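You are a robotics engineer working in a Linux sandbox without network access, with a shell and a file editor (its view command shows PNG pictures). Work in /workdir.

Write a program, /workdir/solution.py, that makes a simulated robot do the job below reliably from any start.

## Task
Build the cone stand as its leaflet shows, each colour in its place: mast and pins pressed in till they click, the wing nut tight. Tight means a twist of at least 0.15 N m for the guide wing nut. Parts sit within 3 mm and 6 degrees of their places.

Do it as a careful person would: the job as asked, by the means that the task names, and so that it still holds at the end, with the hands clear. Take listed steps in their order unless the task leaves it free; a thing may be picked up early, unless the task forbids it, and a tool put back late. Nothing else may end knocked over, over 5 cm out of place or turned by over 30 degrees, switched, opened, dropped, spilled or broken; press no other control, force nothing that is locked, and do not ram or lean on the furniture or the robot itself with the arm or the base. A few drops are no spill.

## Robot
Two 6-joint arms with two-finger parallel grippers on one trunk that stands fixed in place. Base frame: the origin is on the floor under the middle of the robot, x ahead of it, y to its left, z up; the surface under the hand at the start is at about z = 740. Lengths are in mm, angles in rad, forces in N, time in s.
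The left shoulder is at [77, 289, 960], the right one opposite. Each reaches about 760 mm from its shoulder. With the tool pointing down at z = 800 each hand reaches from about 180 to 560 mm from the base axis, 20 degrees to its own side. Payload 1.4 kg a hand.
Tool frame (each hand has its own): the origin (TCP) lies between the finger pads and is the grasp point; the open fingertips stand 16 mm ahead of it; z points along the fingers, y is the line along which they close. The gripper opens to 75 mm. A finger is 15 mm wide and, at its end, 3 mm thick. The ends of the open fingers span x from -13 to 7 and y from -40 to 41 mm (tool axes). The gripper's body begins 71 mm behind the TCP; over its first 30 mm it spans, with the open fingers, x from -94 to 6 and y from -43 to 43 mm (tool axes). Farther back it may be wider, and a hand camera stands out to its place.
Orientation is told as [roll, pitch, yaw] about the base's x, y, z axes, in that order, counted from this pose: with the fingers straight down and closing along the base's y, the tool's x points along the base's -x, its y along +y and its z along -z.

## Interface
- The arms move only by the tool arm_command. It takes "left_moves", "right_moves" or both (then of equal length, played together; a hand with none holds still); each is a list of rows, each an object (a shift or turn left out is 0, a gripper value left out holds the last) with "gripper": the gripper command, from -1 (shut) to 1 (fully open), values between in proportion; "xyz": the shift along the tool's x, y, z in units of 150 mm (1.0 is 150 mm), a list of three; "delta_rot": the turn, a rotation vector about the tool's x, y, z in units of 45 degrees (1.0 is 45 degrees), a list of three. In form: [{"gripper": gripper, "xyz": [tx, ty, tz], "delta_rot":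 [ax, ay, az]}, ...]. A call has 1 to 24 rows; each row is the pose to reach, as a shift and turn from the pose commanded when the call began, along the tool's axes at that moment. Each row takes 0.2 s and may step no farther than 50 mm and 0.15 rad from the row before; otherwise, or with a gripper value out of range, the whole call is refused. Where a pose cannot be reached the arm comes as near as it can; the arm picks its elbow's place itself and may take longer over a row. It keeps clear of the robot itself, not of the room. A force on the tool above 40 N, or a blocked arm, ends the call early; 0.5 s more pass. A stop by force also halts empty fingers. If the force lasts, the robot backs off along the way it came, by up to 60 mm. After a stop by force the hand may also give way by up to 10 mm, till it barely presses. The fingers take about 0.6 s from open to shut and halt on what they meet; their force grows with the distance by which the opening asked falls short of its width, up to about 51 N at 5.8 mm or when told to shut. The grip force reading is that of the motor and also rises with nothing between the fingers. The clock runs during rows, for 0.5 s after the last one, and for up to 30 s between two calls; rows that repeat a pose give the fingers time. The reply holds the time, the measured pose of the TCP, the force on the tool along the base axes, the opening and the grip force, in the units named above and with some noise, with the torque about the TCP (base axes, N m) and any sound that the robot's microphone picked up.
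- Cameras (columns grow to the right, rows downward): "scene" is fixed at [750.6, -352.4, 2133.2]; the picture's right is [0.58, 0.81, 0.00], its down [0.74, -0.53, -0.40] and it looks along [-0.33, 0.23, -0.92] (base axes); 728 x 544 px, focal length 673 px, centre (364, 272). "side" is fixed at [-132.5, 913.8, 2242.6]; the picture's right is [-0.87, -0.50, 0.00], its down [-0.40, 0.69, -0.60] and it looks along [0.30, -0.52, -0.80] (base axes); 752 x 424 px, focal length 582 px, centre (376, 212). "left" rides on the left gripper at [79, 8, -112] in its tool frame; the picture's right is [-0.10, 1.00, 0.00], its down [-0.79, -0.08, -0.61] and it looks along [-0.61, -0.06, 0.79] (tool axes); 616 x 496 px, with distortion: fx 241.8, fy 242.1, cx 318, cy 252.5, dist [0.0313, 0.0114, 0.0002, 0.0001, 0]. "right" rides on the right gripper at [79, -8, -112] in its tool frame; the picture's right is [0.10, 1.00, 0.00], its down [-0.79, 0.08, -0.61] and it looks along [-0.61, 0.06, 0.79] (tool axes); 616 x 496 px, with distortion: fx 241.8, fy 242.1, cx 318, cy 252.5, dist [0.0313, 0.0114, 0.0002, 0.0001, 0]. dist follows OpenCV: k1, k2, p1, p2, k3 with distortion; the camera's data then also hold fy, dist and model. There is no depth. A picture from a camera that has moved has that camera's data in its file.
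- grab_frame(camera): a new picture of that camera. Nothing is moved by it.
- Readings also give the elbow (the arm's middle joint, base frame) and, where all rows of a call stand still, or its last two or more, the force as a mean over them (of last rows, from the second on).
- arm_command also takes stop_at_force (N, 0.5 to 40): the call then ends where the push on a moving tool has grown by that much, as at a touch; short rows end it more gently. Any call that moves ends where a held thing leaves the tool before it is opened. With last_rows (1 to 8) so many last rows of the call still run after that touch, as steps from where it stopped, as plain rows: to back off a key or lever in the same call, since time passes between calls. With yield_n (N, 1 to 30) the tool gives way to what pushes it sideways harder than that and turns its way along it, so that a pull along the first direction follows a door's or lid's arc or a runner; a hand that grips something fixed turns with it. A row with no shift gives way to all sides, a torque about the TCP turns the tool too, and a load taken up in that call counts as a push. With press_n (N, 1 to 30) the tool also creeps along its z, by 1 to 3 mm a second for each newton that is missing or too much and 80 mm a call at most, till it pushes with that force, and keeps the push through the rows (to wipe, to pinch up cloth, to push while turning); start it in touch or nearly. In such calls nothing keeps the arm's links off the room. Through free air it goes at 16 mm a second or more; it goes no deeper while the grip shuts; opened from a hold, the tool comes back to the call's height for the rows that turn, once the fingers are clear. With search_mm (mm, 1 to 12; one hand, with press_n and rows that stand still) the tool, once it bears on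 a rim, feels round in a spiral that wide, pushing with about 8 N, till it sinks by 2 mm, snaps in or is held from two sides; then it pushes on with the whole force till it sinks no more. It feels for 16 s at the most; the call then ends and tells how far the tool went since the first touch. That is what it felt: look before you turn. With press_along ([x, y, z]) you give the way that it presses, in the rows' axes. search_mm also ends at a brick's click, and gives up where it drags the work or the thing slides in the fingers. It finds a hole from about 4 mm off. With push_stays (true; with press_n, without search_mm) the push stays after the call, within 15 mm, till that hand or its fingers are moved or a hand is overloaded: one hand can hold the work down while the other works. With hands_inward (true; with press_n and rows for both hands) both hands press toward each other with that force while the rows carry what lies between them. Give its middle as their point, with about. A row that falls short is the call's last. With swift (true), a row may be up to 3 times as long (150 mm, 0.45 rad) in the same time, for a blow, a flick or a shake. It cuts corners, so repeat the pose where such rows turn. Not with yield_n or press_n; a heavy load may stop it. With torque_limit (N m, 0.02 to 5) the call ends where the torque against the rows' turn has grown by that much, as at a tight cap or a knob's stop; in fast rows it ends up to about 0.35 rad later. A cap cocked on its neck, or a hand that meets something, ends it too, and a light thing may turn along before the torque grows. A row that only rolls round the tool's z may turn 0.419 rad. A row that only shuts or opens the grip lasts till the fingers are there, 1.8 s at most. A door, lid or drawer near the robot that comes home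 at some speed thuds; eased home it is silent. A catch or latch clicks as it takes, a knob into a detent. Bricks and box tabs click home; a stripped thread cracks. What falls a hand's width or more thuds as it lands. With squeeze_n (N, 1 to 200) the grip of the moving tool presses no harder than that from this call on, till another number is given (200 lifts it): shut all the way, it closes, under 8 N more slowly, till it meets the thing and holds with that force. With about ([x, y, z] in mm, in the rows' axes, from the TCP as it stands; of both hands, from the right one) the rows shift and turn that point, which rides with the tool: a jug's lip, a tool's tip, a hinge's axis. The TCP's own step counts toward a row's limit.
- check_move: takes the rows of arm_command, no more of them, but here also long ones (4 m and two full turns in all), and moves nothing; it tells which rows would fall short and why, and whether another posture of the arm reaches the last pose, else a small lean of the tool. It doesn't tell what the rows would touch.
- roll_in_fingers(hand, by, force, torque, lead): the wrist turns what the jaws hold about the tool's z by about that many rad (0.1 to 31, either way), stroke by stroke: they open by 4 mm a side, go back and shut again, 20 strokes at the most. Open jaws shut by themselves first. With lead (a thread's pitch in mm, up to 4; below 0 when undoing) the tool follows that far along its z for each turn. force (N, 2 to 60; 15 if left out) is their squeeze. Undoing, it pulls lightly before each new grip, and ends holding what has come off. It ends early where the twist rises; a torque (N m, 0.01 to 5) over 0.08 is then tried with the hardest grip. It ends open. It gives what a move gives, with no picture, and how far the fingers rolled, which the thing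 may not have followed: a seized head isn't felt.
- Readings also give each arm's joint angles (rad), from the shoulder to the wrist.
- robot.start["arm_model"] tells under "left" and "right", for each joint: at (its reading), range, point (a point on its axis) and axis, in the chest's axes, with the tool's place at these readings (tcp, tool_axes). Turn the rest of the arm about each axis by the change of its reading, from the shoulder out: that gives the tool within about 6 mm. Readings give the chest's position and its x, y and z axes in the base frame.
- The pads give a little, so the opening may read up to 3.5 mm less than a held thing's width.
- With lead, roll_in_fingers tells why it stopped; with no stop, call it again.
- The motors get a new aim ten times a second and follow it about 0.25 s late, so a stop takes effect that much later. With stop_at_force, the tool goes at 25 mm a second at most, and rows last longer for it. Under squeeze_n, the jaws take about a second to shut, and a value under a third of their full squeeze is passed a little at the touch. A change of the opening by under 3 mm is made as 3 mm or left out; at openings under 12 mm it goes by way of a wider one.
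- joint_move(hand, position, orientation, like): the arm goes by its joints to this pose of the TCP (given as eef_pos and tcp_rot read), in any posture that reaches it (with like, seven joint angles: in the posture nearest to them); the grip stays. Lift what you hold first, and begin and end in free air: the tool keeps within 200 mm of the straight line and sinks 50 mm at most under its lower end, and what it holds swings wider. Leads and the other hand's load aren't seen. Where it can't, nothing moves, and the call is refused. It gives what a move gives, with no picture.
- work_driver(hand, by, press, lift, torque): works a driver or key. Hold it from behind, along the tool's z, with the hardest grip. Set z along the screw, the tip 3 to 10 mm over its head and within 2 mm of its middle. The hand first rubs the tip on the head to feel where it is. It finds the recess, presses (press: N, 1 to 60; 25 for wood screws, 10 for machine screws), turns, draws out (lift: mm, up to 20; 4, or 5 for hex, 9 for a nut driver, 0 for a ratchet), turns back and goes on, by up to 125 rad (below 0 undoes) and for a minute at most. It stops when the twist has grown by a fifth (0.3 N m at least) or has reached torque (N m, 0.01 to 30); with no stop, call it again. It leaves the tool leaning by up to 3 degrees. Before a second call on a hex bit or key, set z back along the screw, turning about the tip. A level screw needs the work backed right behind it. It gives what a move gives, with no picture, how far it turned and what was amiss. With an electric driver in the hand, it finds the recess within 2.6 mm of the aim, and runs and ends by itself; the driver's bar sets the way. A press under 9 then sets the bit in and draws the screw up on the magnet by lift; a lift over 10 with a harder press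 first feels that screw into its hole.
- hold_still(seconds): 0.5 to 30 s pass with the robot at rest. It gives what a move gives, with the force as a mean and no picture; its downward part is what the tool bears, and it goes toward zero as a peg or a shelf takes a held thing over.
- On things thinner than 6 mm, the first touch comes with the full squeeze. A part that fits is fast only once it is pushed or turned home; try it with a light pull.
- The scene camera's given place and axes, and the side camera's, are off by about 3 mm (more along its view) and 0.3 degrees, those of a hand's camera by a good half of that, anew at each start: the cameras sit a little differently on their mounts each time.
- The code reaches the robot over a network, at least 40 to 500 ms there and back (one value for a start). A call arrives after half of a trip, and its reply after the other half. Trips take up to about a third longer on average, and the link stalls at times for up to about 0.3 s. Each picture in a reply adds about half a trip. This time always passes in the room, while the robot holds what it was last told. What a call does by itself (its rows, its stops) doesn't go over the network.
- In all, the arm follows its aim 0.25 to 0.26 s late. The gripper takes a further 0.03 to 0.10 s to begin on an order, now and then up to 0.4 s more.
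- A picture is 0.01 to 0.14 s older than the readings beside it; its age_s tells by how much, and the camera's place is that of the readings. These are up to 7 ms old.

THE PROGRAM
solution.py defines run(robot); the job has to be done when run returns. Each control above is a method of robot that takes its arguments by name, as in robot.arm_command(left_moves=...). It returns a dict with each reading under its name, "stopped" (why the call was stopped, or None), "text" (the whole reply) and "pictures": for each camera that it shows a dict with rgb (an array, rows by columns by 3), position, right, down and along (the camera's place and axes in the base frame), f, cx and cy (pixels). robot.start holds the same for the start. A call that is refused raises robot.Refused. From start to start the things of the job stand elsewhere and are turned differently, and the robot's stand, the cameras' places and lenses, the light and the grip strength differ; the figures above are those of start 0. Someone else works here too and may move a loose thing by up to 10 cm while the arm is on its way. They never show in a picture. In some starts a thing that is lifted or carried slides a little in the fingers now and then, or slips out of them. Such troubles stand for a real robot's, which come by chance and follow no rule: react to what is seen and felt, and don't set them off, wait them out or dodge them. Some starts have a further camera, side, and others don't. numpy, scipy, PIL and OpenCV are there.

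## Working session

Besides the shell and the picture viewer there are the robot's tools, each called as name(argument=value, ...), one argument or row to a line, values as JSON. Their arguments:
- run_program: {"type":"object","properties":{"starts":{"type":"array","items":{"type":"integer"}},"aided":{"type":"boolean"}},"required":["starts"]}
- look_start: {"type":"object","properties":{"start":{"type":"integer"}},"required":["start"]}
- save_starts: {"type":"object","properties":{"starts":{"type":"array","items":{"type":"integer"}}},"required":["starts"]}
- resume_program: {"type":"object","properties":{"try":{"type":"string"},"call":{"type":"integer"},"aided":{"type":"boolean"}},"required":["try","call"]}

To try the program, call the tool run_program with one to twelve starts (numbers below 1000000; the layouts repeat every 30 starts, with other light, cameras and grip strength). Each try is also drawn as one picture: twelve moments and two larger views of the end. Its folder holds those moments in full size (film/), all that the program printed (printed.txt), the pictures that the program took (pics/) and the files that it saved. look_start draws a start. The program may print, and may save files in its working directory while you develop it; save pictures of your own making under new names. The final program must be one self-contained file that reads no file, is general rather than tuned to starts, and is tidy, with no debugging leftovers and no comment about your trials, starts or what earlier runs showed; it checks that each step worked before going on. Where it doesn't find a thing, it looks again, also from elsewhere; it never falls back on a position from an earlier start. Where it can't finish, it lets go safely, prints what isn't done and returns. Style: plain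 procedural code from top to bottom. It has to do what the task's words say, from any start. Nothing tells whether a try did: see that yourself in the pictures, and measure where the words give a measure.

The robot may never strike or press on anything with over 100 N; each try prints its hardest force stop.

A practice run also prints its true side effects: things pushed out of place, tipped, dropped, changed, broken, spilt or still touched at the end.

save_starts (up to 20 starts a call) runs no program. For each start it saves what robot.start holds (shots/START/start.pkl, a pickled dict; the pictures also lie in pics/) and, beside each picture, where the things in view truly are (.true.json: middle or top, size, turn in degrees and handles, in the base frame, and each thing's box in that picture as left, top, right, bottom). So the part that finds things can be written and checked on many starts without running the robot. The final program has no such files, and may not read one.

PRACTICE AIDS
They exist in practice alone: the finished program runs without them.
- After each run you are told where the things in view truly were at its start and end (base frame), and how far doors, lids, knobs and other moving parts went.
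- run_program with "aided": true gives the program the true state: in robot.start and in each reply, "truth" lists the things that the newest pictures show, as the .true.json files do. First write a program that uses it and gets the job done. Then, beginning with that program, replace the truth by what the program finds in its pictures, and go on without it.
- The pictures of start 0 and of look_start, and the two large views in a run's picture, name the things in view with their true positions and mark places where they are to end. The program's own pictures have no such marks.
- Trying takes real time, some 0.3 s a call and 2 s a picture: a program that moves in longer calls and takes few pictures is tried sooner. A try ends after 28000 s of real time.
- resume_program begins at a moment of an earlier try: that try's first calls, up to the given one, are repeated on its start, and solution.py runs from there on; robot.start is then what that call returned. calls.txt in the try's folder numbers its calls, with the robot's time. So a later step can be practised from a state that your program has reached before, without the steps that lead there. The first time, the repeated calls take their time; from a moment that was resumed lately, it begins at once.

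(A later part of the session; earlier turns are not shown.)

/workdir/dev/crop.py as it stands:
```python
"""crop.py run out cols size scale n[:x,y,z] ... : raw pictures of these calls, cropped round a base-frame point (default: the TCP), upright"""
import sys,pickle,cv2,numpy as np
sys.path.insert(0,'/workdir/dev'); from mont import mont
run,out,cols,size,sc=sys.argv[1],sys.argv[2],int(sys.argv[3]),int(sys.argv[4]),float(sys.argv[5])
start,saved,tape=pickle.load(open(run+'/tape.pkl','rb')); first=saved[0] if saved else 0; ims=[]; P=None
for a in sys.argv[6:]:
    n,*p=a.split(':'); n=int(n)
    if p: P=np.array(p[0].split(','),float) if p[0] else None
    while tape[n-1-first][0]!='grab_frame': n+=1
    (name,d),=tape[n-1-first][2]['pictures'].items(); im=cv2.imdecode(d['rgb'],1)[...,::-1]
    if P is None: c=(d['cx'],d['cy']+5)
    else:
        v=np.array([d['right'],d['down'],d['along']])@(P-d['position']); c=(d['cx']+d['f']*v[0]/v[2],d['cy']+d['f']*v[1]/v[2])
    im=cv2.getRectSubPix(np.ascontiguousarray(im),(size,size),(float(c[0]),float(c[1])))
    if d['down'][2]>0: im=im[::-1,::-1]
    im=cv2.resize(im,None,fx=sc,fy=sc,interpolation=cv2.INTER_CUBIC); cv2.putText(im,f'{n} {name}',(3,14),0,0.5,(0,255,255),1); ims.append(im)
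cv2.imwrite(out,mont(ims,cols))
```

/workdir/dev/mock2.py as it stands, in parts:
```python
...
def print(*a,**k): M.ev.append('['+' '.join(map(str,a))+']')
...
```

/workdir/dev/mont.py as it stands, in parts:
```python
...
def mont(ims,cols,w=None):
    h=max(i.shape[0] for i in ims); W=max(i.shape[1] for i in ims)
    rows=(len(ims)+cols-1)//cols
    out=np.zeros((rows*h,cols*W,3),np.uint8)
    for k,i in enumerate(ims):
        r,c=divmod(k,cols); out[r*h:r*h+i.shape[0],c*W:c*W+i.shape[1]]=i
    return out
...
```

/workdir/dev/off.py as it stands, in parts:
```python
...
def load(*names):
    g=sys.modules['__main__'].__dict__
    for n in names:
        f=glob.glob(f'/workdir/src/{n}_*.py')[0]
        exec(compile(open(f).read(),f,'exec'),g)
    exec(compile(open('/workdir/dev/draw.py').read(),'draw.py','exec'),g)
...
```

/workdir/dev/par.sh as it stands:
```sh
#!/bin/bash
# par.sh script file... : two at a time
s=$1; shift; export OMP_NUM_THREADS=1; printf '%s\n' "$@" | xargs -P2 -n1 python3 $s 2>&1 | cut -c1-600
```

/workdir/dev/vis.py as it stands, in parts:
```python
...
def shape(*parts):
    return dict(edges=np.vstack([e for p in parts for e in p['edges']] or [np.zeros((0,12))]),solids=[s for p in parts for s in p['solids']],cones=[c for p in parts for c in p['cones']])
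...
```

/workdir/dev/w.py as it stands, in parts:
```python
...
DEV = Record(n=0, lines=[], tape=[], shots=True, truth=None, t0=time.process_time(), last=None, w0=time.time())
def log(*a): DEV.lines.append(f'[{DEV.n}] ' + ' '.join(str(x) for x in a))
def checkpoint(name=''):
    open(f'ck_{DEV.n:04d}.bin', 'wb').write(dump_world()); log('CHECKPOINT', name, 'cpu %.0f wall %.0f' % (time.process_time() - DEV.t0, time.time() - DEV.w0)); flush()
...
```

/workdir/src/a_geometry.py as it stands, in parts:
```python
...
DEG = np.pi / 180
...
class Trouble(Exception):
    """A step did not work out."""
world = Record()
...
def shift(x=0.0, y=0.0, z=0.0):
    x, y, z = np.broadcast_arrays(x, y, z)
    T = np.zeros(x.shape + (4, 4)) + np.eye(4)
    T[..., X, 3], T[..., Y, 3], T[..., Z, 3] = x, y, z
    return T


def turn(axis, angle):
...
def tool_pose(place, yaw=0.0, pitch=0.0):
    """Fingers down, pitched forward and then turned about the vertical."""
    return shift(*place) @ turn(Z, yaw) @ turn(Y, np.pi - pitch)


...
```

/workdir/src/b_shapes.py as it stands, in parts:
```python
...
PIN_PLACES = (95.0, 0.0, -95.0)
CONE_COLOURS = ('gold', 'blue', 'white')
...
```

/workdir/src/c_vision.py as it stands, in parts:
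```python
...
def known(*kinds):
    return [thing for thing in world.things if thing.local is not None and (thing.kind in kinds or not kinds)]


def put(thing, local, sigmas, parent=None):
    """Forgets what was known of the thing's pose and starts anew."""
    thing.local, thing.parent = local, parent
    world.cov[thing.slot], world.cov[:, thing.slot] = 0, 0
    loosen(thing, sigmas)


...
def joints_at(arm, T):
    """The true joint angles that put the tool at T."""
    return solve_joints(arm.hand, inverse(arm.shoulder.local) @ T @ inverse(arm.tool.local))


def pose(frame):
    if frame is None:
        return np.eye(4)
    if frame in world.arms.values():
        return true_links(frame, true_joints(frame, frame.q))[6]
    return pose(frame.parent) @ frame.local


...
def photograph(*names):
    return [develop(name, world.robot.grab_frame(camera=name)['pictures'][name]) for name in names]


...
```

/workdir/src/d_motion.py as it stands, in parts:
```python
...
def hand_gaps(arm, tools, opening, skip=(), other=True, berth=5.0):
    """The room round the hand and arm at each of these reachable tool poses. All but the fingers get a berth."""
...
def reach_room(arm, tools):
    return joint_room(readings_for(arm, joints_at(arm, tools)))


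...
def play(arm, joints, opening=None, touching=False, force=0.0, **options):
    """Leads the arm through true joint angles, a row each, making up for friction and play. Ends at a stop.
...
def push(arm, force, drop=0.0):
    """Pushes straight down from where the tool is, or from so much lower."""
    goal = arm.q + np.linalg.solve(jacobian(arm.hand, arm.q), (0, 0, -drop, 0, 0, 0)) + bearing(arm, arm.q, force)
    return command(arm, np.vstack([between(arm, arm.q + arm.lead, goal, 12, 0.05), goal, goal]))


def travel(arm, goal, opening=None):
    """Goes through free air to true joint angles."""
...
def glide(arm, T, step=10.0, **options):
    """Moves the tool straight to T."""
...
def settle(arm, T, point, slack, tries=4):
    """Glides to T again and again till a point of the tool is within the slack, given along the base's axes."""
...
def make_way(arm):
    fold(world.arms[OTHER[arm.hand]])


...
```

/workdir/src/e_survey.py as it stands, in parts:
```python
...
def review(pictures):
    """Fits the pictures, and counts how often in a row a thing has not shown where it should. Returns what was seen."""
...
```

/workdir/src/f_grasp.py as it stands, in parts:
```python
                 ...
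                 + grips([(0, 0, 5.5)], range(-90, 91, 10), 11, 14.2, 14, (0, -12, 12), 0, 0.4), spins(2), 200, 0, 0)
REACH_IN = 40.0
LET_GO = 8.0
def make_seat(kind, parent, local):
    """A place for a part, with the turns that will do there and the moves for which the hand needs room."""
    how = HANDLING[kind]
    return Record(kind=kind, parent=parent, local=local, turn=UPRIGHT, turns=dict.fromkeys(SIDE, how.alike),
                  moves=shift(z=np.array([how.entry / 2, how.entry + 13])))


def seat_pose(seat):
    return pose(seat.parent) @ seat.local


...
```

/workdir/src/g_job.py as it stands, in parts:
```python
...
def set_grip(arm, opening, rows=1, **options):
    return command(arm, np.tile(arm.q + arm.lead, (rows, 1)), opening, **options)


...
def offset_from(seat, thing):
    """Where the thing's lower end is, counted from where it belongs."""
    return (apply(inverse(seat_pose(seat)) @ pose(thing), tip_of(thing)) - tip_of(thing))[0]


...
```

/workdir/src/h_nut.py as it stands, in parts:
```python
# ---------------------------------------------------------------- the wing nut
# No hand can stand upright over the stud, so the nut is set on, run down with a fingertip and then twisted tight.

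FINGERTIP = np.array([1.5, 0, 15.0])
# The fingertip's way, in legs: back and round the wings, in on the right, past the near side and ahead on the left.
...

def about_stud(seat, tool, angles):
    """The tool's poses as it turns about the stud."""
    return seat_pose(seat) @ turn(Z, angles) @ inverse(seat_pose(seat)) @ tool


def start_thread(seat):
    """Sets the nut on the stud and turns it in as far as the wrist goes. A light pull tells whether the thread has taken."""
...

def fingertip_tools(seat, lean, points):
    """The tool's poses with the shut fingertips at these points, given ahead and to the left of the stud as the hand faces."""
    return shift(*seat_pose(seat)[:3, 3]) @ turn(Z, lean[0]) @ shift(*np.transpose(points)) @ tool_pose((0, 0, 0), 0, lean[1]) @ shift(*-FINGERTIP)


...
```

run_program(
  starts=[6,7,22,3,2,25],
)

```text
start 6: the program ran to its end; ended at 394 s after 228 calls; force stops 0; side effects: none; picture: runs/034_start6/film.png
truly, at the start (base frame, mm): stand base middle [573.0, 83.0, 762.0], turned -91.0 degrees; cone dish middle [381.0, 305.0, 748.0], turned 8.0 degrees; felt pad middle [465.0, -113.0, 760.0], turned 180.0 degrees; cone holder middle [735.0, -201.0, 765.0], turned 34.0 degrees; topstitch cone middle [521.0, 431.0, 798.0], turned 30.0 degrees; cone dish middle [493.0, 294.0, 748.0], turned -179.0 degrees; felt pad middle [465.0, -185.0, 760.0], turned 180.0 degrees; cone holder middle [479.0, -348.0, 765.0], turned -43.0 degrees; topstitch cone middle [638.0, 453.0, 798.0], turned -137.0 degrees; cone dish middle [617.0, 328.0, 748.0], turned 0.0 degrees; felt pad middle [465.0, -257.0, 760.0], turned 180.0 degrees; cone holder middle [552.0, -310.0, 769.0], turned 21.0 degrees; topstitch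 cone middle [395.0, 434.0, 798.0], turned 163.0 degrees; mast collar middle [406.0, -83.0, 755.0], turned -173.0 degrees; thread guide middle [418.0, 116.0, 758.0], turned -87.0 degrees; brass washer middle [385.0, -185.0, 758.0], turned 180.0 degrees
truly, at the end (base frame, mm): stand base middle [573.0, 83.0, 762.0], turned -91.0 degrees; cone dish middle [381.0, 305.0, 748.0], turned 8.0 degrees; felt pad middle [465.0, -113.0, 760.0], turned 180.0 degrees; cone holder middle [735.0, -201.0, 765.0], turned 34.0 degrees; topstitch cone middle [521.0, 431.0, 798.0], turned 30.0 degrees; cone dish middle [493.0, 294.0, 748.0], turned -179.0 degrees; felt pad middle [465.0, -185.0, 760.0], turned 180.0 degrees; cone holder middle [479.0, -348.0, 765.0], turned -43.0 degrees; topstitch cone middle [638.0, 453.0, 798.0], turned -137.0 degrees; cone dish middle [617.0, 328.0, 748.0], turned 0.0 degrees; felt pad middle [464.0, -257.0, 760.0], turned 180.0 degrees; cone holder middle [552.0, -310.0, 769.0], turned 21.0 degrees; topstitch cone middle [395.0, 434.0, 798.0], turned 163.0 degrees; mast collar middle [406.0, -82.0, 755.0], turned -173.0 degrees; thread guide middle [582.0, 83.0, 970.0], turned -91.0 degrees; brass washer middle [618.0, 83.0, 981.0], turned -120.0 degrees
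                                              ~~^^^^^^^^^^^^^^^^^^^^^^^^^^^^^^^^^^^^^^^^
  File "solution.py", line 2471, in do
    log('STEP',s[1]); world.variety=0; r=s[0](make_seat(s[1],s[2],shift(*s[3:]))) if s[1] in ('nut',) else _do(*s); world.done.append(r); checkpoint('done '+s[1]); return r
                                         ~~~~^^^^^^^^^^^^^^^^^^^^^^^^^^^^^^^^^^^^
  File "solution.py", line 2341, in screw_on
    twist_tight(nut, seat)
    ~~~~~~~~~~~^^^^^^^^^^^
  File "solution.py", line 2318, in twist_tight
    close_on(hold)
    ~~~~~~~~^^^^^^
  File "solution.py", line 1918, in close_on
    raise Trouble(f'the {thing.kind} has moved')
<run_path>.Trouble: the nut has moved

start 7: the program ran to its end; ended at 426 s after 236 calls; force stops 0; side effects: none; picture: runs/034_start7/film.png
truly, at the start (base frame, mm): stand base middle [487.0, -45.0, 762.0], turned -90.0 degrees; cone dish middle [282.0, 133.0, 748.0], turned 123.0 degrees; felt pad middle [371.0, -244.0, 760.0], turned -179.0 degrees; cone holder middle [226.0, -347.0, 765.0], turned -165.0 degrees; topstitch cone middle [342.0, 296.0, 798.0], turned -138.0 degrees; cone dish middle [408.0, 172.0, 748.0], turned 172.0 degrees; felt pad middle [372.0, -316.0, 760.0], turned -179.0 degrees; cone holder middle [326.0, -464.0, 765.0], turned -103.0 degrees; topstitch cone middle [458.0, 304.0, 798.0], turned -31.0 degrees; cone dish middle [539.0, 197.0, 748.0], turned -175.0 degrees; felt pad middle [372.0, -388.0, 760.0], turned -179.0 degrees; cone holder middle [464.0, -467.0, 765.0], turned -144.0 degrees; topstitch cone middle [251.0, 320.0, 798.0], turned 88.0 degrees; mast collar middle [253.0, -249.0, 755.0], turned -44.0 degrees; thread guide middle [335.0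, -81.0, 758.0], turned -95.0 degrees; brass washer middle [292.0, -317.0, 758.0], turned -179.0 degrees
truly, at the end (base frame, mm): stand base middle [487.0, -45.0, 762.0], turned -90.0 degrees; cone dish middle [282.0, 133.0, 748.0], turned 123.0 degrees; felt pad middle [371.0, -244.0, 760.0], turned -179.0 degrees; cone holder middle [226.0, -347.0, 765.0], turned -165.0 degrees; topstitch cone middle [342.0, 296.0, 798.0], turned -138.0 degrees; cone dish middle [408.0, 172.0, 748.0], turned 172.0 degrees; felt pad middle [372.0, -316.0, 760.0], turned -179.0 degrees; cone holder middle [326.0, -464.0, 765.0], turned -103.0 degrees; topstitch cone middle [458.0, 304.0, 798.0], turned -31.0 degrees; cone dish middle [539.0, 197.0, 748.0], turned -175.0 degrees; felt pad middle [372.0, -388.0, 760.0], turned -179.0 degrees; cone holder middle [464.0, -467.0, 765.0], turned -144.0 degrees; topstitch cone middle [251.0, 320.0, 798.0], turned 88.0 degrees; mast collar middle [253.0, -249.0, 755.0], turned -44.0 degrees; thread guide middle [496.0, -45.0, 970.0], turned -90.0 degrees; brass washer middle [532.0, -44.0, 981.0], turned -112.0 degrees

start 22: the program ran to its end; ended at 396 s after 177 calls; force stops 0; side effects: none; picture: runs/034_start22/film.png
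truly, at the start (base frame, mm): stand base middle [588.0, -38.0, 762.0], turned -93.0 degrees; cone dish middle [375.0, 137.0, 748.0], turned 130.0 degrees; felt pad middle [465.0, -263.0, 760.0], turned 180.0 degrees; cone holder middle [552.0, -263.0, 773.0], turned 180.0 degrees; topstitch cone middle [486.0, 296.0, 798.0], turned -64.0 degrees; cone dish middle [498.0, 179.0, 748.0], turned -179.0 degrees; felt pad middle [465.0, -335.0, 760.0], turned 180.0 degrees; cone holder middle [323.0, -351.0, 769.0], turned 165.0 degrees; topstitch cone middle [716.0, 320.0, 798.0], turned -58.0 degrees; cone dish middle [608.0, 192.0, 748.0], turned -90.0 degrees; felt pad middle [465.0, -407.0, 760.0], turned 180.0 degrees; cone holder middle [734.0, -416.0, 765.0], turned 149.0 degrees; topstitch cone middle [381.0, 280.0, 798.0], turned 115.0 degrees; mast collar middle [567.0, -489.0, 747.0], turned -131.0 degrees; thread guide middle [432.0, -76.0, 758.0], turned -94.0 degrees; brass washer middle [385.0, -335.0, 758.0], turned 180.0 degrees
truly, at the end (base frame, mm): stand base middle [588.0, -38.0, 762.0], turned -93.0 degrees; cone dish middle [375.0, 137.0, 748.0], turned 130.0 degrees; felt pad middle [465.0, -263.0, 760.0], turned 180.0 degrees; cone holder middle [552.0, -263.0, 773.0], turned 180.0 degrees; topstitch cone middle [486.0, 296.0, 798.0], turned -64.0 degrees; cone dish middle [498.0, 179.0, 748.0], turned -179.0 degrees; felt pad middle [465.0, -335.0, 760.0], turned 180.0 degrees; cone holder middle [323.0, -351.0, 769.0], turned 165.0 degrees; topstitch cone middle [716.0, 320.0, 798.0], turned -58.0 degrees; cone dish middle [608.0, 192.0, 748.0], turned -90.0 degrees; felt pad middle [465.0, -407.0, 760.0], turned 180.0 degrees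; cone holder middle [734.0, -416.0, 765.0], turned 149.0 degrees; topstitch cone middle [381.0, 280.0, 798.0], turned 115.0 degrees; mast collar middle [567.0, -489.0, 747.0], turned -131.0 degrees; thread guide middle [432.0, -76.0, 758.0], turned -94.0 degrees; brass washer middle [385.0, -335.0, 758.0], turned 180.0 degrees
mast: the mast has left the fingers
mast: the mast does not click
mast: the mast is not where it was
mast: no way to take the mast to its place
mast: no way to take the mast to its place
mast: the mast is not where it was
mast: the mast is not where it was
Traceback (most recent call last):
  File "solution.py", line 2452, in dev_main
    body(spy)
    ~~~~^^^^^
  File "solution.py", line 2485, in body
    mast=do(press_in,'mast',base,75,0,11)
  File "solution.py", line 2471, in do
    log('STEP',s[1]); world.variety=0; r=s[0](make_seat(s[1],s[2],shift(*s[3:]))) if s[1] in ('nut',) else _do(*s); world.done.append(r); checkpoint('done '+s[1]); return r
                                                                                                           ~~~^^^^
  File "solution.py", line 2358, in do
    raise Trouble(f'the {kind} is not in its place')
<run_path>.Trouble: the mast is not in its place

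start 3: the program ran to its end; ended at 372 s after 192 calls; force stops 0; side effects: none; picture: runs/034_start3/film.png
truly, at the start (base frame, mm): stand base middle [429.0, -93.0, 762.0], turned -93.0 degrees; cone dish middle [218.0, 126.0, 748.0], turned -180.0 degrees; felt pad middle [315.0, -313.0, 760.0], turned 180.0 degrees; cone holder middle [179.0, -462.0, 770.0], turned 10.0 degrees; topstitch cone middle [405.0, 239.0, 798.0], turned -74.0 degrees; cone dish middle [328.0, 125.0, 748.0], turned -168.0 degrees; felt pad middle [315.0, -385.0, 760.0], turned 180.0 degrees; cone holder middle [290.0, -237.0, 765.0], turned -116.0 degrees; topstitch cone middle [586.0, 243.0, 798.0], turned 143.0 degrees; cone dish middle [449.0, 134.0, 748.0], turned -172.0 degrees; felt pad middle [315.0, -457.0, 760.0], turned 180.0 degrees; cone holder middle [391.0, -481.0, 773.0], turned -79.0 degrees; topstitch cone middle [281.0, 239.0, 798.0], turned 165.0 degrees; mast collar middle [629.0, -419.0, 747.0], turned -117.0 degrees; thread guide middle [279.0, -81.0, 758.0], turned -91.0 degrees; brass washer middle [235.0, -385.0, 758.0], turned 180.0 degrees
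truly, at the end (base frame, mm): stand base middle [429.0, -93.0, 762.0], turned -93.0 degrees; cone dish middle [218.0, 126.0, 748.0], turned -180.0 degrees; felt pad middle [315.0, -313.0, 760.0], turned 180.0 degrees; cone holder middle [179.0, -462.0, 770.0], turned 10.0 degrees; topstitch cone middle [405.0, 239.0, 798.0], turned -74.0 degrees; cone dish middle [404.0, 4.0, 776.0], turned -176.0 degrees; felt pad middle [399.0, -93.0, 774.0], turned -140.0 degrees; cone holder middle [290.0, -237.0, 765.0], turned -116.0 degrees; topstitch cone middle [586.0, 243.0, 798.0], turned 143.0 degrees; cone dish middle [399.0, -93.0, 776.0], turned 168.0 degrees; felt pad middle [403.0, 3.0, 774.0], turned -94.0 degrees; cone holder middle [391.0, -481.0, 773.0], turned -79.0 degrees; topstitch cone middle [281.0, 239.0, 798.0], turned 165.0 degrees; mast collar middle [629.0, -419.0, 747.0], turned -117.0 degrees; thread guide middle [279.0, -81.0, 758.0], turned -91.0 degrees; brass washer middle [235.0, -385.0, 758.0], turned 180.0 degrees

start 2: the program ran to its end; ended at 450 s after 258 calls; force stops 0; side effects: none; picture: runs/034_start2/film.png
truly, at the start (base frame, mm): stand base middle [528.0, -34.0, 762.0], turned -87.0 degrees; cone dish middle [320.0, 174.0, 748.0], turned -103.0 degrees; felt pad middle [415.0, -263.0, 760.0], turned 180.0 degrees; cone holder middle [271.0, -319.0, 765.0], turned -61.0 degrees; topstitch cone middle [457.0, 334.0, 798.0], turned -179.0 degrees; cone dish middle [442.0, 200.0, 748.0], turned -178.0 degrees; felt pad middle [415.0, -335.0, 760.0], turned 180.0 degrees; cone holder middle [692.0, -429.0, 765.0], turned -110.0 degrees; topstitch cone middle [682.0, 193.0, 798.0], turned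 68.0 degrees; cone dish middle [549.0, 246.0, 748.0], turned 90.0 degrees; felt pad middle [415.0, -407.0, 760.0], turned 180.0 degrees; cone holder middle [487.0, -251.0, 773.0], turned 163.0 degrees; topstitch cone middle [332.0, 312.0, 798.0], turned -168.0 degrees; mast collar middle [306.0, -181.0, 747.0], turned 66.0 degrees; thread guide middle [370.0, -33.0, 758.0], turned -94.0 degrees; brass washer middle [335.0, -335.0, 758.0], turned 180.0 degrees
truly, at the end (base frame, mm): stand base middle [528.0, -34.0, 762.0], turned -87.0 degrees; cone dish middle [498.0, -35.0, 776.0], turned -126.0 degrees; felt pad middle [498.0, -34.0, 774.0], turned -133.0 degrees; cone holder middle [271.0, -319.0, 765.0], turned -61.0 degrees; topstitch cone middle [457.0, 334.0, 798.0], turned -179.0 degrees; cone dish middle [494.0, 60.0, 776.0], turned 174.0 degrees; felt pad middle [415.0, -335.0, 760.0], turned 180.0 degrees; cone holder middle [692.0, -429.0, 765.0], turned -110.0 degrees; topstitch cone middle [682.0, 193.0, 798.0], turned 68.0 degrees; cone dish middle [549.0, 246.0, 748.0], turned 90.0 degrees; felt pad middle [494.0, 61.0, 774.0], turned -132.0 degrees; cone holder middle [487.0, -251.0, 773.0], turned 163.0 degrees; topstitch cone middle [332.0, 312.0, 798.0], turned -168.0 degrees; mast collar middle [306.0, -181.0, 747.0], turned 66.0 degrees; thread guide middle [370.0, -33.0, 758.0], turned -94.0 degrees; brass washer middle [335.0, -335.0, 758.0], turned -180.0 degrees

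start 25: the program ran to its end; ended at 496 s after 276 calls; force stops 0; side effects: none; picture: runs/034_start25/film.png
truly, at the start (base frame, mm): stand base middle [431.0, 20.0, 762.0], turned -88.0 degrees; cone dish middle [217.0, 187.0, 748.0], turned -86.0 degrees; felt pad middle [315.0, -213.0, 760.0], turned 180.0 degrees; cone holder middle [404.0, -276.0, 773.0], turned 130.0 degrees; topstitch cone middle [233.0, 291.0, 798.0], turned 80.0 degrees; cone dish middle [358.0, 236.0, 748.0], turned -164.0 degrees; felt pad middle [315.0, -285.0, 760.0], turned 180.0 degrees; cone holder middle [396.0, -424.0, 765.0], turned 107.0 degrees; topstitch cone middle [580.0, 316.0, 798.0], turned 88.0 degrees; cone dish middle [471.0, 230.0, 748.0], turned 180.0 degrees; felt pad middle [315.0, -357.0, 760.0], turned 180.0 degrees; cone holder middle [619.0, -326.0, 765.0], turned 152.0 degrees; topstitch cone middle [409.0, 354.0, 798.0], turned 83.0 degrees; mast collar middle [217.0, -412.0, 747.0], turned -108.0 degrees; thread guide middle [283.0, 19.0, 756.0], turned 92.0 degrees; brass washer middle [235.0, -285.0, 758.0], turned 180.0 degrees
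truly, at the end (base frame, mm): stand base middle [431.0, 20.0, 762.0], turned -88.0 degrees; cone dish middle [402.0, 19.0, 777.0], turned -113.0 degrees; felt pad middle [399.0, 113.0, 774.0], turned -148.0 degrees; cone holder middle [404.0, -275.0, 773.0], turned 130.0 degrees; topstitch cone middle [233.0, 291.0, 798.0], turned 80.0 degrees; cone dish middle [358.0, 236.0, 748.0], turned -164.0 degrees; felt pad middle [403.0, 18.0, 775.0], turned -163.0 degrees; cone holder middle [396.0, -424.0, 765.0], turned 107.0 degrees; topstitch cone middle [580.0, 316.0, 798.0], turned 88.0 degrees; cone dish middle [398.0, 113.0, 776.0], turned 162.0 degrees; felt pad middle [315.0, -356.0, 760.0], turned 180.0 degrees; cone holder middle [619.0, -326.0, 765.0], turned 152.0 degrees; topstitch cone middle [409.0, 354.0, 798.0], turned 83.0 degrees; mast collar middle [217.0, -412.0, 747.0], turned -108.0 degrees; thread guide middle [283.0, 19.0, 756.0], turned 92.0 degrees; brass washer middle [235.0, -284.0, 758.0], turned 180.0 degrees
pin: the pin does not click
```

```bash
cd /workdir; for s in 7 6; do echo == $s; awk '/STEP nut/{f=1} f' runs/034_start$s/log.txt | grep -E "sink|PULL|STIR|stir |NUT|TWIST|twist|heard|stopped|reach|squeeze" | sed -E 's/ +/ /g; s/ t [0-9.]+ \[.*\] w/ w/' | cut -c1-80 | paste - - | head -48; done
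```

```text
== 7
[167] r 1 {'squeeze_n': 30} w 34.7 26.4	[180] sink [-0.43 0.25 7.02]
[182] sink [-0.56 1.1 6.09]	[185] PULL 60 [-0.13 0.09 7.07] [-0.15 0.17 7.27]
[188] STIR right 0.60 [30. 50.]	[191] CHECKPOINT stir cpu 72 wall 628
[192] stir 0 0 [ 0.53 0.37 -0.27] [5.9 2.4 1.8]	[193] stir 0 1 [ 0.73 -12.53 -0.07] [ 5.2 -1.2 2.2]
[197] NUT [0. 0. 0.] [ -0.1 0.1 -140. ]	[197] TWIST left 14 1.3
[206] l 1 {'squeeze_n': 200} w 34.6 57.2	[207] twist 0.10 turned -1.1 of -1
[208] twist 0.07 turned -2.6 of -3	[209] twist 0.12 turned -4.2 of -4
[210] twist 0.07 turned -5.4 of -6	[211] twist 0.12 turned -7.2 of -7
[212] twist 0.14 turned -8.5 of -9	[213] twist 0.11 turned -10.2 of -10
[214] twist 0.16 turned -11.9 of -12	[215] twist 0.13 turned -12.9 of -13
[216] twist 0.14 turned -14.6 of -15	[217] twist 0.09 turned -16.4 of -16
[218] twist 0.13 turned -17.7 of -18	[219] twist 0.16 turned -19.1 of -19
[220] twist 0.13 turned -20.8 of -21	[221] twist 0.10 turned -22.1 of -22
[222] twist 0.14 turned -23.7 of -24	[223] twist 0.09 turned -24.7 of -25
[224] twist 0.10 turned -26.4 of -27	[225] twist 0.13 turned -28.3 of -28
[226] twist 0.11 turned -29.3 of -30	[227] twist 0.11 turned -31.1 of -31
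[228] twist 0.14 turned -32.8 of -33	[229] twist 0.12 turned -34.0 of -34
[230] twist 0.13 turned -35.7 of -36	[231] twist 0.08 turned -37.5 of -37
[231] CHECKPOINT twisted cpu 73 wall 702	
== 6
[189] r 1 {'squeeze_n': 30} w 34.6 27.6	[205] sink [0.3 0.03 7.3 ]
[207] sink [ 0.24 -0.53 5.61]	[210] PULL 45 [ 0.09 -0.67 6.49] [ 0.05 -0.64 6.99]
[213] STIR left 0.67 [-20. 60.]	[217] CHECKPOINT stir cpu 65 wall 662
[218] stir 0 0 [0.43 5.43 2.13] [ 4.2 -2.4 0.7]	[219] stir 0 1 [-0.32 3.44 2. ] [ 2.9 -1.1 0.1]
[220] stir 0 2 [-2.38 2.29 -2.85] [-6.9 1.6 -0.8]	[221] stir 0 3 [-6.97 2.17 -7.54] [-7.5 2.8 -1.7]
[226] NUT [ 0. -0. -0.] [-0.1 -0.1 32. ]	[226] TWIST left 54 1.8
 twist_tight(nut, seat)	 File "solution.py", line 2318, in twist_tight
```

```bash
cd /workdir && python3 dev/crop.py runs/034_start7 /tmp/a1.png 5 120 2.6 191:532,-44,990 197 199 201 233 && python3 dev/crop.py runs/034_start6 /tmp/a2.png 5 120 2.6 217:618,83,990 222 226 228 && python3 -c "
import cv2,numpy as np
a,b=cv2.imread('/tmp/a1.png'),cv2.imread('/tmp/a2.png'); b=cv2.copyMakeBorder(b,0,0,0,a.shape[1]-b.shape[1],0); cv2.imwrite('/tmp/a.png',np.vstack([a,b]))"; grep -E "^\[(19[0-5])\]" runs/034_start7/log.txt | grep -E " r [0-9]| l [0-9]" | sed -E 's/ t [0-9.]+//' | cut -c1-110;  grep -E "^\[(21[6-9]|22[0-4])\]" runs/034_start6/log.txt | grep -E " r [0-9]| l [0-9]" | sed -E 's/ t [0-9.]+//' | cut -c1-110
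```

```text
[190]     r 16  [504.1, -39.0, 1024.2] F [3.9, 2.6, 1.3] M [-0.02, 0.08, -0.05] w 0.0 0.1
[192]     r 10  [522.1, -65.2, 1002.1] F [5.9, 2.4, 1.8] M [-0.03, 0.03, 0.04] w 0.0 0.0
[193]     r 5  [516.9, -63.7, 1003.1] F [5.2, -1.2, 2.2] M [-0.04, -0.01, 0.02] w 0.0 0.1
[194]     r 4  [517.5, -65.0, 1002.9] F [1.3, 0.2, 0.2] M [-0.02, -0.02, 0.0] w 0.0 0.0
[195]     r 6  [517.1, -66.1, 1020.4] F [-1.7, -0.4, -2.3] M [0.05, -0.07, -0.04] w 0.0 0.0
[216]     l 16  [600.5, 111.6, 1021.8] F [-3.1, 2.3, -0.5] M [-0.02, 0.11, -0.01] w 0.0 5.9
[218]     l 10  [596.4, 86.5, 1004.3] F [4.2, -2.4, 0.7] M [-0.01, 0.07, 0.0] w 0.0 6.1
[219]     l 5  [597.0, 102.4, 1005.2] F [2.9, -1.1, 0.1] M [0.03, 0.04, 0.06] w 0.0 6.1
[220]     l 5  [607.9, 108.6, 999.1] F [-6.9, 1.6, -0.8] M [-0.01, -0.04, 0.07] w 0.0 5.1
[221]     l 5  [616.4, 102.6, 994.8] F [-7.5, 2.8, -1.7] M [0.0, -0.06, -0.02] w 0.0 5.8
[223]     l 3  [617.3, 105.2, 995.1] F [-1.4, -0.4, -0.4] M [-0.03, -0.07, 0.02] w 0.0 5.2
[224]     l 6  [616.8, 105.7, 1016.9] F [0.6, -0.3, -2.3] M [0.01, -0.03, 0.0] w 0.0 5.7
```

View /tmp/a.png

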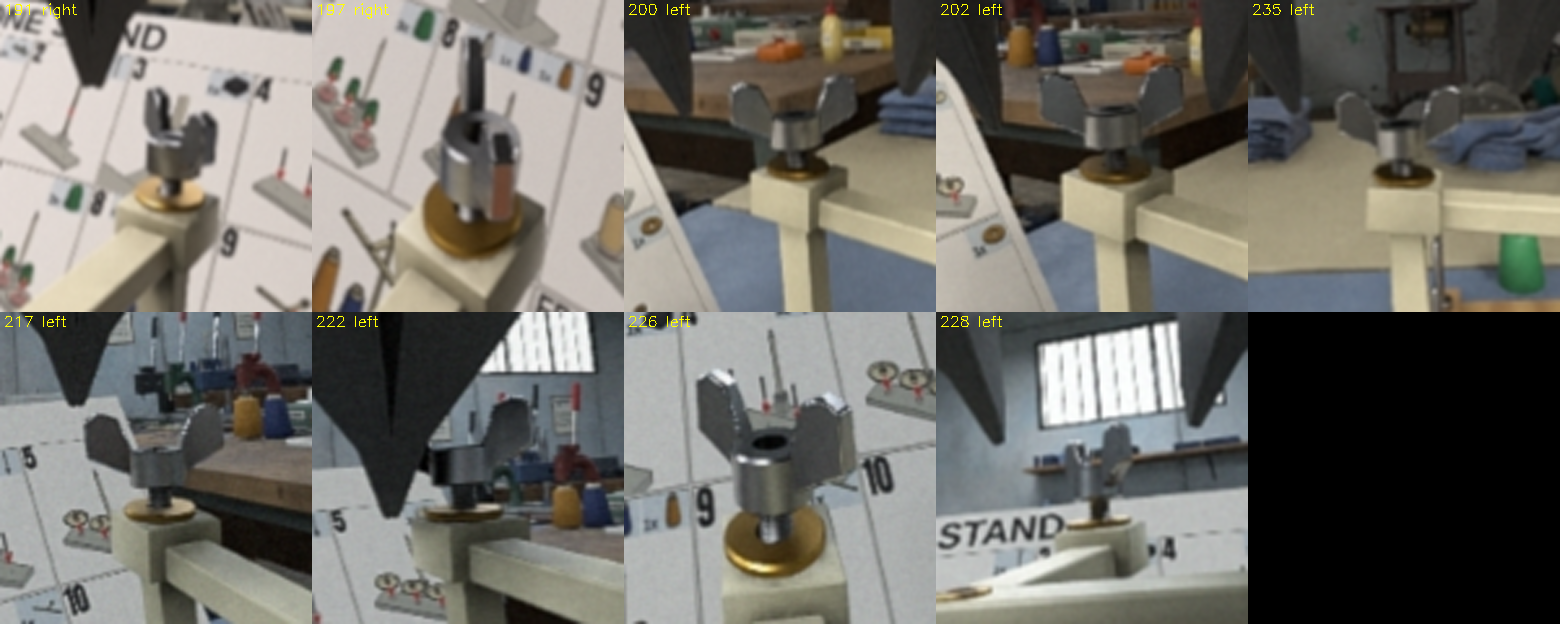

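```bash
cd /workdir && wc -l < worlds/list && cat > /tmp/p.py <<'EOF'
import sys; sys.path.insert(0,'/workdir/dev'); import rp,time
DEV.shots=False
for path in sys.argv[1:]:
    t=ck(path); world.variety=0
    K=lambda k:[x for x in world.things if x.kind==k][0]
    mast,nut=K('mast'),K('nut'); put(mast,shift(75,0,11),np.zeros(6),world.base); put(K('guide'),shift(z=215),np.zeros(6),mast); put(K('washer'),shift(z=227),np.zeros(6),mast)
    for c,y in zip(CONE_COLOURS,PIN_PLACES): put(K(c),shift(0,y,37),np.zeros(6),world.base)
    seat=make_seat('nut',mast,shift(z=229)); put(nut,seat.local,np.zeros(6),mast); o=[]
    yaws=np.arange(-180,181,5)*DEG
    for arm in world.arms.values():
        res=[]
        for pitch in range(-80,91,5):
            tools=shift(*seat_pose(seat)[:3,3])@turn(Z,yaws)@shift(7*np.sign(pitch),0,3)@tool_pose((0,0,0),0,pitch*DEG)@shift(-6 if pitch>0 else 3,0,-16)
            ok=np.minimum(reach_room(arm,tools),reach_room(arm,shift(z=7)@tools))>0.04
            if ok.any(): ok[ok]=hand_gaps(arm,tools[ok],48,(nut,),other=False)>2
            run=best=0;e=0
            for i,v in enumerate(ok):
                run=run+1 if v else 0
                if run>best: best,e=run,i
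            res.append((5*best-5,pitch,round(yaws[e]/DEG)))
        o.append(arm.hand[0]+' span %d pitch %d to %d'%max(res))
    print(path.split('/')[-2],pose(mast)[:2,3].round(),*o)
EOF
dev/par.sh /tmp/p.py $(cat worlds/list)
```

```text
11
029_start3 [ 474. -102.] l span 100 pitch 55 to 5 r span 140 pitch 55 to 95
029_start2 [577. -38.] l span 80 pitch 55 to 5 r span 90 pitch 55 to 70
029_start6 [618.  85.] l span 90 pitch 55 to 25 r span 55 pitch 85 to 40
029_start7 [537. -43.] l span 95 pitch 55 to 10 r span 115 pitch 55 to 85
029_start9 [536.  21.] l span 110 pitch 55 to 25 r span 110 pitch 55 to 90
029_start10 [ 579. -128.] l span 55 pitch 85 to 15 r span 120 pitch 55 to 80
029_start22 [632. -38.] l span 65 pitch 85 to 25 r span 75 pitch 85 to 35
029_start25 [487.  16.] l span 135 pitch 55 to 35 r span 130 pitch 55 to 105
031_start10 [ 578. -123.] l span 55 pitch 85 to 15 r span 120 pitch 55 to 80
031_start6 [616.  87.] l span 90 pitch 55 to 25 r span 55 pitch 85 to 40
031_start9 [534.  18.] l span 110 pitch 55 to 25 r span 110 pitch 55 to 90
```

```bash
cd /workdir && python3 - <<'EOF'
s=open('src/h_nut.py').read()
head=s[:s.index('FINGERTIP')].replace("so the nut is set on, run down with a fingertip and then twisted tight","so the hand leans and swings round it, a quarter of a turn at a time")
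mid=s[s.index('def about_stud'):s.index('def fingertip_tools')]
s=head+'''THREAD = 0.8
ROUND_WINGS = 48.0
TIGHT = 0.4  # N m as read, the friction of the joints included


'''+mid+'''def turning_tools(seat, pitch, yaws, height):
    """The tool's poses with the fingers on both sides of a nut that stands so high."""
    return shift(*seat_pose(seat)[:3, 3]) @ turn(Z, yaws) @ tool_pose((7, 0, height + 3), 0, pitch) @ shift(-6, 0, -16)


def plan_strokes(nut, seat):
    """The arm and pitch for the longest stroke, up to a quarter of a turn, and the yaws along it."""
    yaws, plans = np.arange(120, -121, -5) * DEG, []
    for arm in world.arms.values():
        for pitch in np.arange(35, 71, 2.5) * DEG:
            tools = turning_tools(seat, pitch, yaws, 0)
            room = np.minimum(reach_room(arm, tools), reach_room(arm, shift(z=7) @ tools))
            gaps = np.zeros(len(yaws))
            if (room > 0.02).any():
                gaps[room > 0.02] = hand_gaps(arm, tools[room > 0.02], ROUND_WINGS, (nut,), other=False)
            costs = np.where(gaps > 0, 0.08 / (abs(room) + 0.03) + 2 / (abs(gaps) + 2), np.inf)
            plans += [(costs[i:i + count].max() + (19 - count) / 2 + abs(pitch - 0.9) + world.variety * world.random.random(),
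                       arm, pitch, yaws[i:i + count]) for count in range(9, 20) for i in range(len(yaws) - count)]
    cost, arm, pitch, yaws = min(plans, key=lambda plan: plan[0])
    if np.isinf(cost):
        raise Trouble('no hand gets round the nut')
    log('STROKES', arm.hand, '%.2f' % cost, pitch / DEG, yaws[[0, -1]] / DEG)
    return arm, pitch, yaws


def yaw_of(arm):
    across = pose(arm.tool)[:3, Y]
    return np.arctan2(-across[X], across[Y])


def twist_on(arm, seat):
    """The torque with which the nut holds the hand back."""
    return (arm.moment + np.cross((pose(arm.tool) - seat_pose(seat))[:3, 3] / 1000, arm.force))[Z]


def stroke(arm, seat, tool_at, last):
    """Turns the nut to the last yaw in a light grip; where it gets stiff, little by little in a hard one. Returns whether it is tight."""
    while yaw_of(arm) > last + 5 * DEG:
        set_grip(arm, 0, squeeze_n=12)
        yaws = np.r_[np.arange(yaw_of(arm) - 5 * DEG, last, -5 * DEG), last, last]
        reply = play(arm, joints_at(arm, tool_at(yaws)), touching=True, torque_limit=0.15)
        log('   stroke w %.1f twist %.2f at %.0f of %.0f' % (arm.opening, twist_on(arm, seat), yaw_of(arm) / DEG, last / DEG), reply['stopped'])
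        if not reply['stopped'] and twist_on(arm, seat) < 0.22:
            break
        checkpoint('stiff')
        set_grip(arm, 0, squeeze_n=200)
        for count, yaw in enumerate(np.arange(yaw_of(arm) - DEG, last - 3 * DEG, -1.5 * DEG)):
            play(arm, joints_at(arm, tool_at(np.array([yaw]))), touching=True)
            log('   twist %.2f at %.1f of %.1f' % (twist_on(arm, seat), yaw_of(arm) / DEG, yaw / DEG))
            if twist_on(arm, seat) > TIGHT:
                return True
            if count > 4 and twist_on(arm, seat) < 0.18:
                break
    return False


def turn_tight(nut, seat):
    arm, pitch, yaws = plan_strokes(nut, seat)
    height = max(offset_from(seat, nut)[Z], 0)
    wings = np.arctan2(pose(nut)[Y, X], pose(nut)[X, X])
    first = yaws[np.argmin(np.maximum(abs(np.sin(2 * (yaws[:-3] - wings))), 0.3))]

    def tool_at(angles):
        return turning_tools(seat, pitch, angles, height)

    make_way(arm)
    arm.opening = ROUND_WINGS
    travel(arm, joints_at(arm, shift(z=25) @ tool_at(first)), ROUND_WINGS)
    review(photograph(arm.hand))
    glide(arm, tool_at(first), 6)
    checkpoint('round')
    for count in range(90):
        settle(arm, tool_at(first), np.zeros(3), np.full(3, 2.5), 2)
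        if count % 2 == 0:
            photograph(arm.hand)
        tight = stroke(arm, seat, tool_at, yaws[-1])
        checkpoint('tight') if tight else 0
        push(arm, 0)
        set_grip(arm, ROUND_WINGS)
        if tight:
            break
        height, first = max(height - THREAD * (first - yaws[-1]) / (2 * np.pi), 0), yaws[0]
        play(arm, joints_at(arm, tool_at(np.r_[np.linspace(yaw_of(arm), first, 14)[1:], first])))
    glide(arm, shift(z=25) @ pose(arm.tool), 6)
    if not tight:
        raise Trouble('the nut does not get tight')


def screw_on(seat):
    nut = start_thread(seat)
    checkpoint('started')
    turn_tight(nut, seat)
    photograph('left', 'right')
    return nut
'''
open('src/h_nut.py','w').write(s)
s=open('src/f_grasp.py').read(); a=s.index('TWIST = '); s=s[:a]+s[s.index('REACH_IN = '):]; open('src/f_grasp.py','w').write(s)
EOF
cat > /tmp/p.py <<'EOF'
import sys; sys.path.insert(0,'/workdir/dev'); import rp,time,json
DEV.shots=False
t=ck('/workdir/runs/029_start9/ck_0019.bin' if os.path.exists('/workdir/runs/029_start9/ck_0019.bin') else [l.strip() for l in open('/workdir/worlds/list') if '029_start9' in l][0]); world.variety=0
K=lambda k:[x for x in world.things if x.kind==k][0]
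mast,nut=K('mast'),K('nut'); put(mast,shift(75,0,11),np.zeros(6),world.base); put(K('guide'),shift(z=215),np.zeros(6),mast); put(K('washer'),shift(z=227),np.zeros(6),mast)
for c,y in zip(CONE_COLOURS,PIN_PLACES): put(K(c),shift(0,y,37),np.zeros(6),world.base)
seat=make_seat('nut',mast,shift(z=229)); put(nut,seat.local,np.zeros(6),mast); b0=pose(world.base); rest=[(x,x.local) for x in known() if x.parent is None and x.kind not in('base','trunk')]
import glob; o=[]
for s in range(30):
    d=json.load(open(glob.glob(f'/workdir/shots/{s}/**/*scene.true.json',recursive=True)[0])); d=d if isinstance(d,list) else d.get('things',d)
    b=[e for e in d if e['name']=='stand base'][0]; yaw=(b.get('turn',b.get('turned'))+90)*DEG
    world.base.local=shift(b['middle'][0],b['middle'][1],740)@turn(Z,yaw)@shift(-30)
    for x,l in rest: x.local=shift(*(pose(world.base)-b0)[:3,3]*(1,1,0))@l
    try: arm,p,y=plan_strokes(nut,seat); o.append('%d:%s %.0f p%.0f c%s'%(s,arm.hand[0],(y[0]-y[-1])/DEG,p/DEG,DEV.lines[-1].split()[3]))
    except Trouble: o.append('%d:--'%s)
print(' | '.join(o))
EOF
OMP_NUM_THREADS=1 python3 /tmp/p.py; awk '/STEP mast/{f=1} f' runs/034_start22/log.txt | grep -E "PLAN|in hand|rel|sink|TROUBLE| [rl] [0-9]+ " | sed -E 's/ t [0-9.]+//; s/ M \[[^]]*\]//; s/ +/ /g' | cut -c1-130 | sed -n '1,34p'
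```

```text
[20] r 8 [395.2, -168.9, 803.0] F [-2.6, -1.1, 1.0] w 75.0 0.1
[22] r 14 [319.6, -398.6, 1150.1] F [2.1, 0.5, 3.0] w 75.0 0.0
[23] l 16 [391.7, 80.4, 802.7] F [-0.3, 0.8, 1.1] w 75.0 0.1
[25] l 2 [389.5, 101.1, 802.7] F [3.1, -2.2, -0.9] w 75.0 0.0
[27] l 16 [317.8, 395.4, 1147.8] F [3.1, -1.6, 2.5] w 75.0 0.0
[28] r 13 [383.5, -208.6, 803.7] F [-0.3, -0.2, 2.3] w 75.0 0.1
[29] PLAN mast left 42 1.5 [350.1 -86. 764. ] [-180. -0. 86.3]
[30] r 13 [314.5, -393.9, 1145.8] F [0.4, 1.8, -2.1] w 75.0 0.0
[31] l 12 [463.6, 161.3, 1028.8] F [-3.7, 2.7, -2.1] w 28.2 0.1
[32] l 12 [341.8, -96.6, 804.9] F [-5.9, 9.0, -0.1] w 28.2 0.1
[34] l 4 [346.6, -90.9, 778.4] F [3.0, -6.1, -0.3] w 28.2 0.1
[36] l 2 [345.0, -95.4, 772.2] F [0.8, -0.8, 0.7] w 28.2 0.0
[37] l 2 [343.3, -97.2, 770.6] F [0.8, -1.2, 1.5] w 28.2 0.0
[38] l 2 [343.1, -93.8, 766.3] F [-0.3, -0.5, 1.9] w 28.2 0.1
[39] l 2 [343.5, -93.4, 767.9] F [-0.3, -0.7, -1.0] w 28.2 0.0
[40] l 1 {'squeeze_n': 200} [343.8, -93.8, 768.2] F [-3.2, 5.2, 0.0] w 9.2 54.1
[41] l 10 [344.0, -94.7, 802.0] F [-0.3, -0.5, -0.6] w 0.0 38.8 stopped in row 7 (left hand): the held thing left the tool; the co
[41] TROUBLE the mast has left the fingers
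[43] l 14 [449.5, 80.9, 1006.0] F [0.6, -0.4, 1.3] w 0.0 38.4
[44] l 14 [372.4, 479.9, 1104.0] F [3.2, 1.0, 2.5] w 0.0 38.6
[45] l 13 [105.0, 570.0, 1145.4] F [1.5, 0.9, 2.7] w 0.0 39.2
[46] r 11 [111.3, -574.0, 1148.7] F [1.4, -0.9, -0.5] w 75.0 0.1
[48] r 20 [371.7, -137.9, 882.0] F [-0.1, -1.1, 2.1] w 75.0 0.1
[50] r 7 [319.6, -22.8, 858.8] F [-2.5, -4.4, -0.2] w 75.0 0.0
[52] r 19 [323.2, -393.2, 1149.6] F [2.1, -0.3, 3.6] w 75.0 0.1
[53] l 20 [306.3, 187.3, 1149.9] F [1.0, 1.1, 0.6] w 0.0 38.8
[54] l 19 [376.5, 106.4, 800.4] F [0.0, -0.2, 2.3] w 0.0 39.4
[56] l 17 [315.3, 392.6, 1143.5] F [1.1, -1.0, -2.3] w 0.0 38.0
[57] r 13 [386.7, -211.6, 803.4] F [-1.0, -0.6, 1.1] w 75.0 0.1
[58] PLAN mast left 42 2.0 [349.2 -86.9 764.2] [177.7 -0.2 86.7]
[59] r 13 [319.4, -395.3, 1148.7] F [1.9, 1.2, -0.7] w 75.0 0.1
[60] l 12 [460.6, 160.5, 1027.6] F [-4.0, 2.0, -3.1] w 28.0 0.1
[61] l 12 [339.4, -91.1, 806.4] F [-4.0, 6.4, 1.3] w 28.0 0.0
[63] l 4 [340.8, -95.5, 783.6] F [0.0, 1.0, 1.2] w 28.0 0.0Traceback (most recent call last):
  File "/tmp/p.py", line 11, in <module>
    b=[e for e in d if e['name']=='stand base'][0]; yaw=(b.get('turn',b.get('turned'))+90)*DEG
                                                         ~~~~~~~~~~~~~~~~~~~~~~~~~~~~~^~~
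TypeError: unsupported operand type(s) for +: 'NoneType' and 'int'
```

```bash
cd /workdir && python3 -c "
import json,glob; d=json.load(open(glob.glob('shots/0/**/*scene.true.json',recursive=True)[0])); d=d if isinstance(d,list) else d.get('things',d); print(d[0])"; awk '/STEP mast/{f=1} f' runs/034_start22/log.txt | grep -E "PLAN|in hand|rel |sink|TROUBLE|ENDS|HUNT|squeeze|heard|stopped" | sed -E 's/ t [0-9.]+//; s/ M \[[^]]*\]//; s/ +/ /g' | cut -c1-150 | sed -n '7,32p'; grep -E "PLAN mast|in hand" runs/033_start22/log.txt | head -2 | cut -c1-100; python3 - <<'EOF'
import pickle,cv2,numpy as np,sys
sys.path.insert(0,'dev'); from mont import mont
ims=[]
start,saved,tape=pickle.load(open(f'runs/034_start22/tape.pkl','rb'))
for n in (35,49,70,74,84,95):
    while tape[n-1][0]!='grab_frame': n+=1
    (name,d),=tape[n-1][2]['pictures'].items(); im=cv2.imdecode(d['rgb'],1)[...,::-1]
    im=cv2.resize(im[::-1,::-1] if name!='scene' else im,(493,397),interpolation=cv2.INTER_AREA); cv2.putText(im,f'{n} {name}',(3,14),0,0.5,(0,255,255),1); ims.append(im)
cv2.imwrite('/tmp/a.png',mont(ims,3))
EOF
```

```text
{'name': 'stand base', 'centre': [431.0, -78.0, 762.0], 'size': [290.0, 140.0, 45.0], 'yaw': -87.0, 'tilt': 0, 'foot_top_z': [740.0, 785.0], 'box': [307, 288, 436, 398]}
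[42] HUNT mast
[58] ENDS 0.34@0 0.15@0
[58] PLAN mast left 42 2.0 [349.2 -86.9 764.2] [177.7 -0.2 86.7]
[68] l 1 {'squeeze_n': 200} [342.8, -94.7, 767.9] F [3.7, -6.3, -0.5] w 9.2 54.4
[70] in hand [ 0.9 0.1 -1.5] [ 0. -0.4 0.1] [1.53 0.59 0.85 0.23 0.51 0.69]
[73] in hand [ 0.9 0.2 -1.6] [ 0.1 -0.2 -0. ] [1.49 0.51 0.86 0.2 0.5 0.7 ]
[73] rel [-1.56 -2.59 48.4 ] [1.72 1.09 1.55 0.27 0.53 0.73]
[75] in hand [ 0.8 0.2 -1.7] [ 0.1 -0.2 -0.1] [1.47 0.5 0.88 0.2 0.49 0.7 ]
[75] rel [-1.08 -0.67 43.03] [1.7 1.08 1.56 0.26 0.53 0.73]
[81] sink [-13.11 2.69 15.82]
[84] sink [-5.62 -2.24 15.25]
[88] l 7 [616.9, -39.4, 897.9] F [-6.2, 3.1, 6.2] w 9.5 54.1 stops so far: 1 stopped in row 7 (left hand): the arm was blocked; the commanded pose is 
[91] TROUBLE the mast does not click
[98] ENDS 0.15@-65 0.17@-63
[102] ENDS 0.22@62 0.23@43
[106] ENDS 0.24@48 0.20@-41
[106] PLAN mast right 31 1.5 [ 626.9 -35.5 1023.4] [-76.9 88.5 -74.2]
[108] TROUBLE the mast is not where it was
[109] HUNT mast
[117] ENDS 0.14@60 0.18@-70
[121] ENDS 0.23@70 0.23@31
[125] ENDS 0.20@-59 0.13@40
[125] TROUBLE no way to take the mast to its place
[130] ENDS 0.19@61 0.25@38
[134] ENDS 0.24@52 0.20@-41
[138] ENDS 0.15@-26 0.16@25
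[29] PLAN mast left 42 1.5 [349.  -85.8 764.2] [180.   -0.1  86.2]
[41] in hand [-0.9 -0.1 -1.5] [ 0.  -0.5  0.3] [1.36 0.6  0.73 0.24 0.46 0.69]
```

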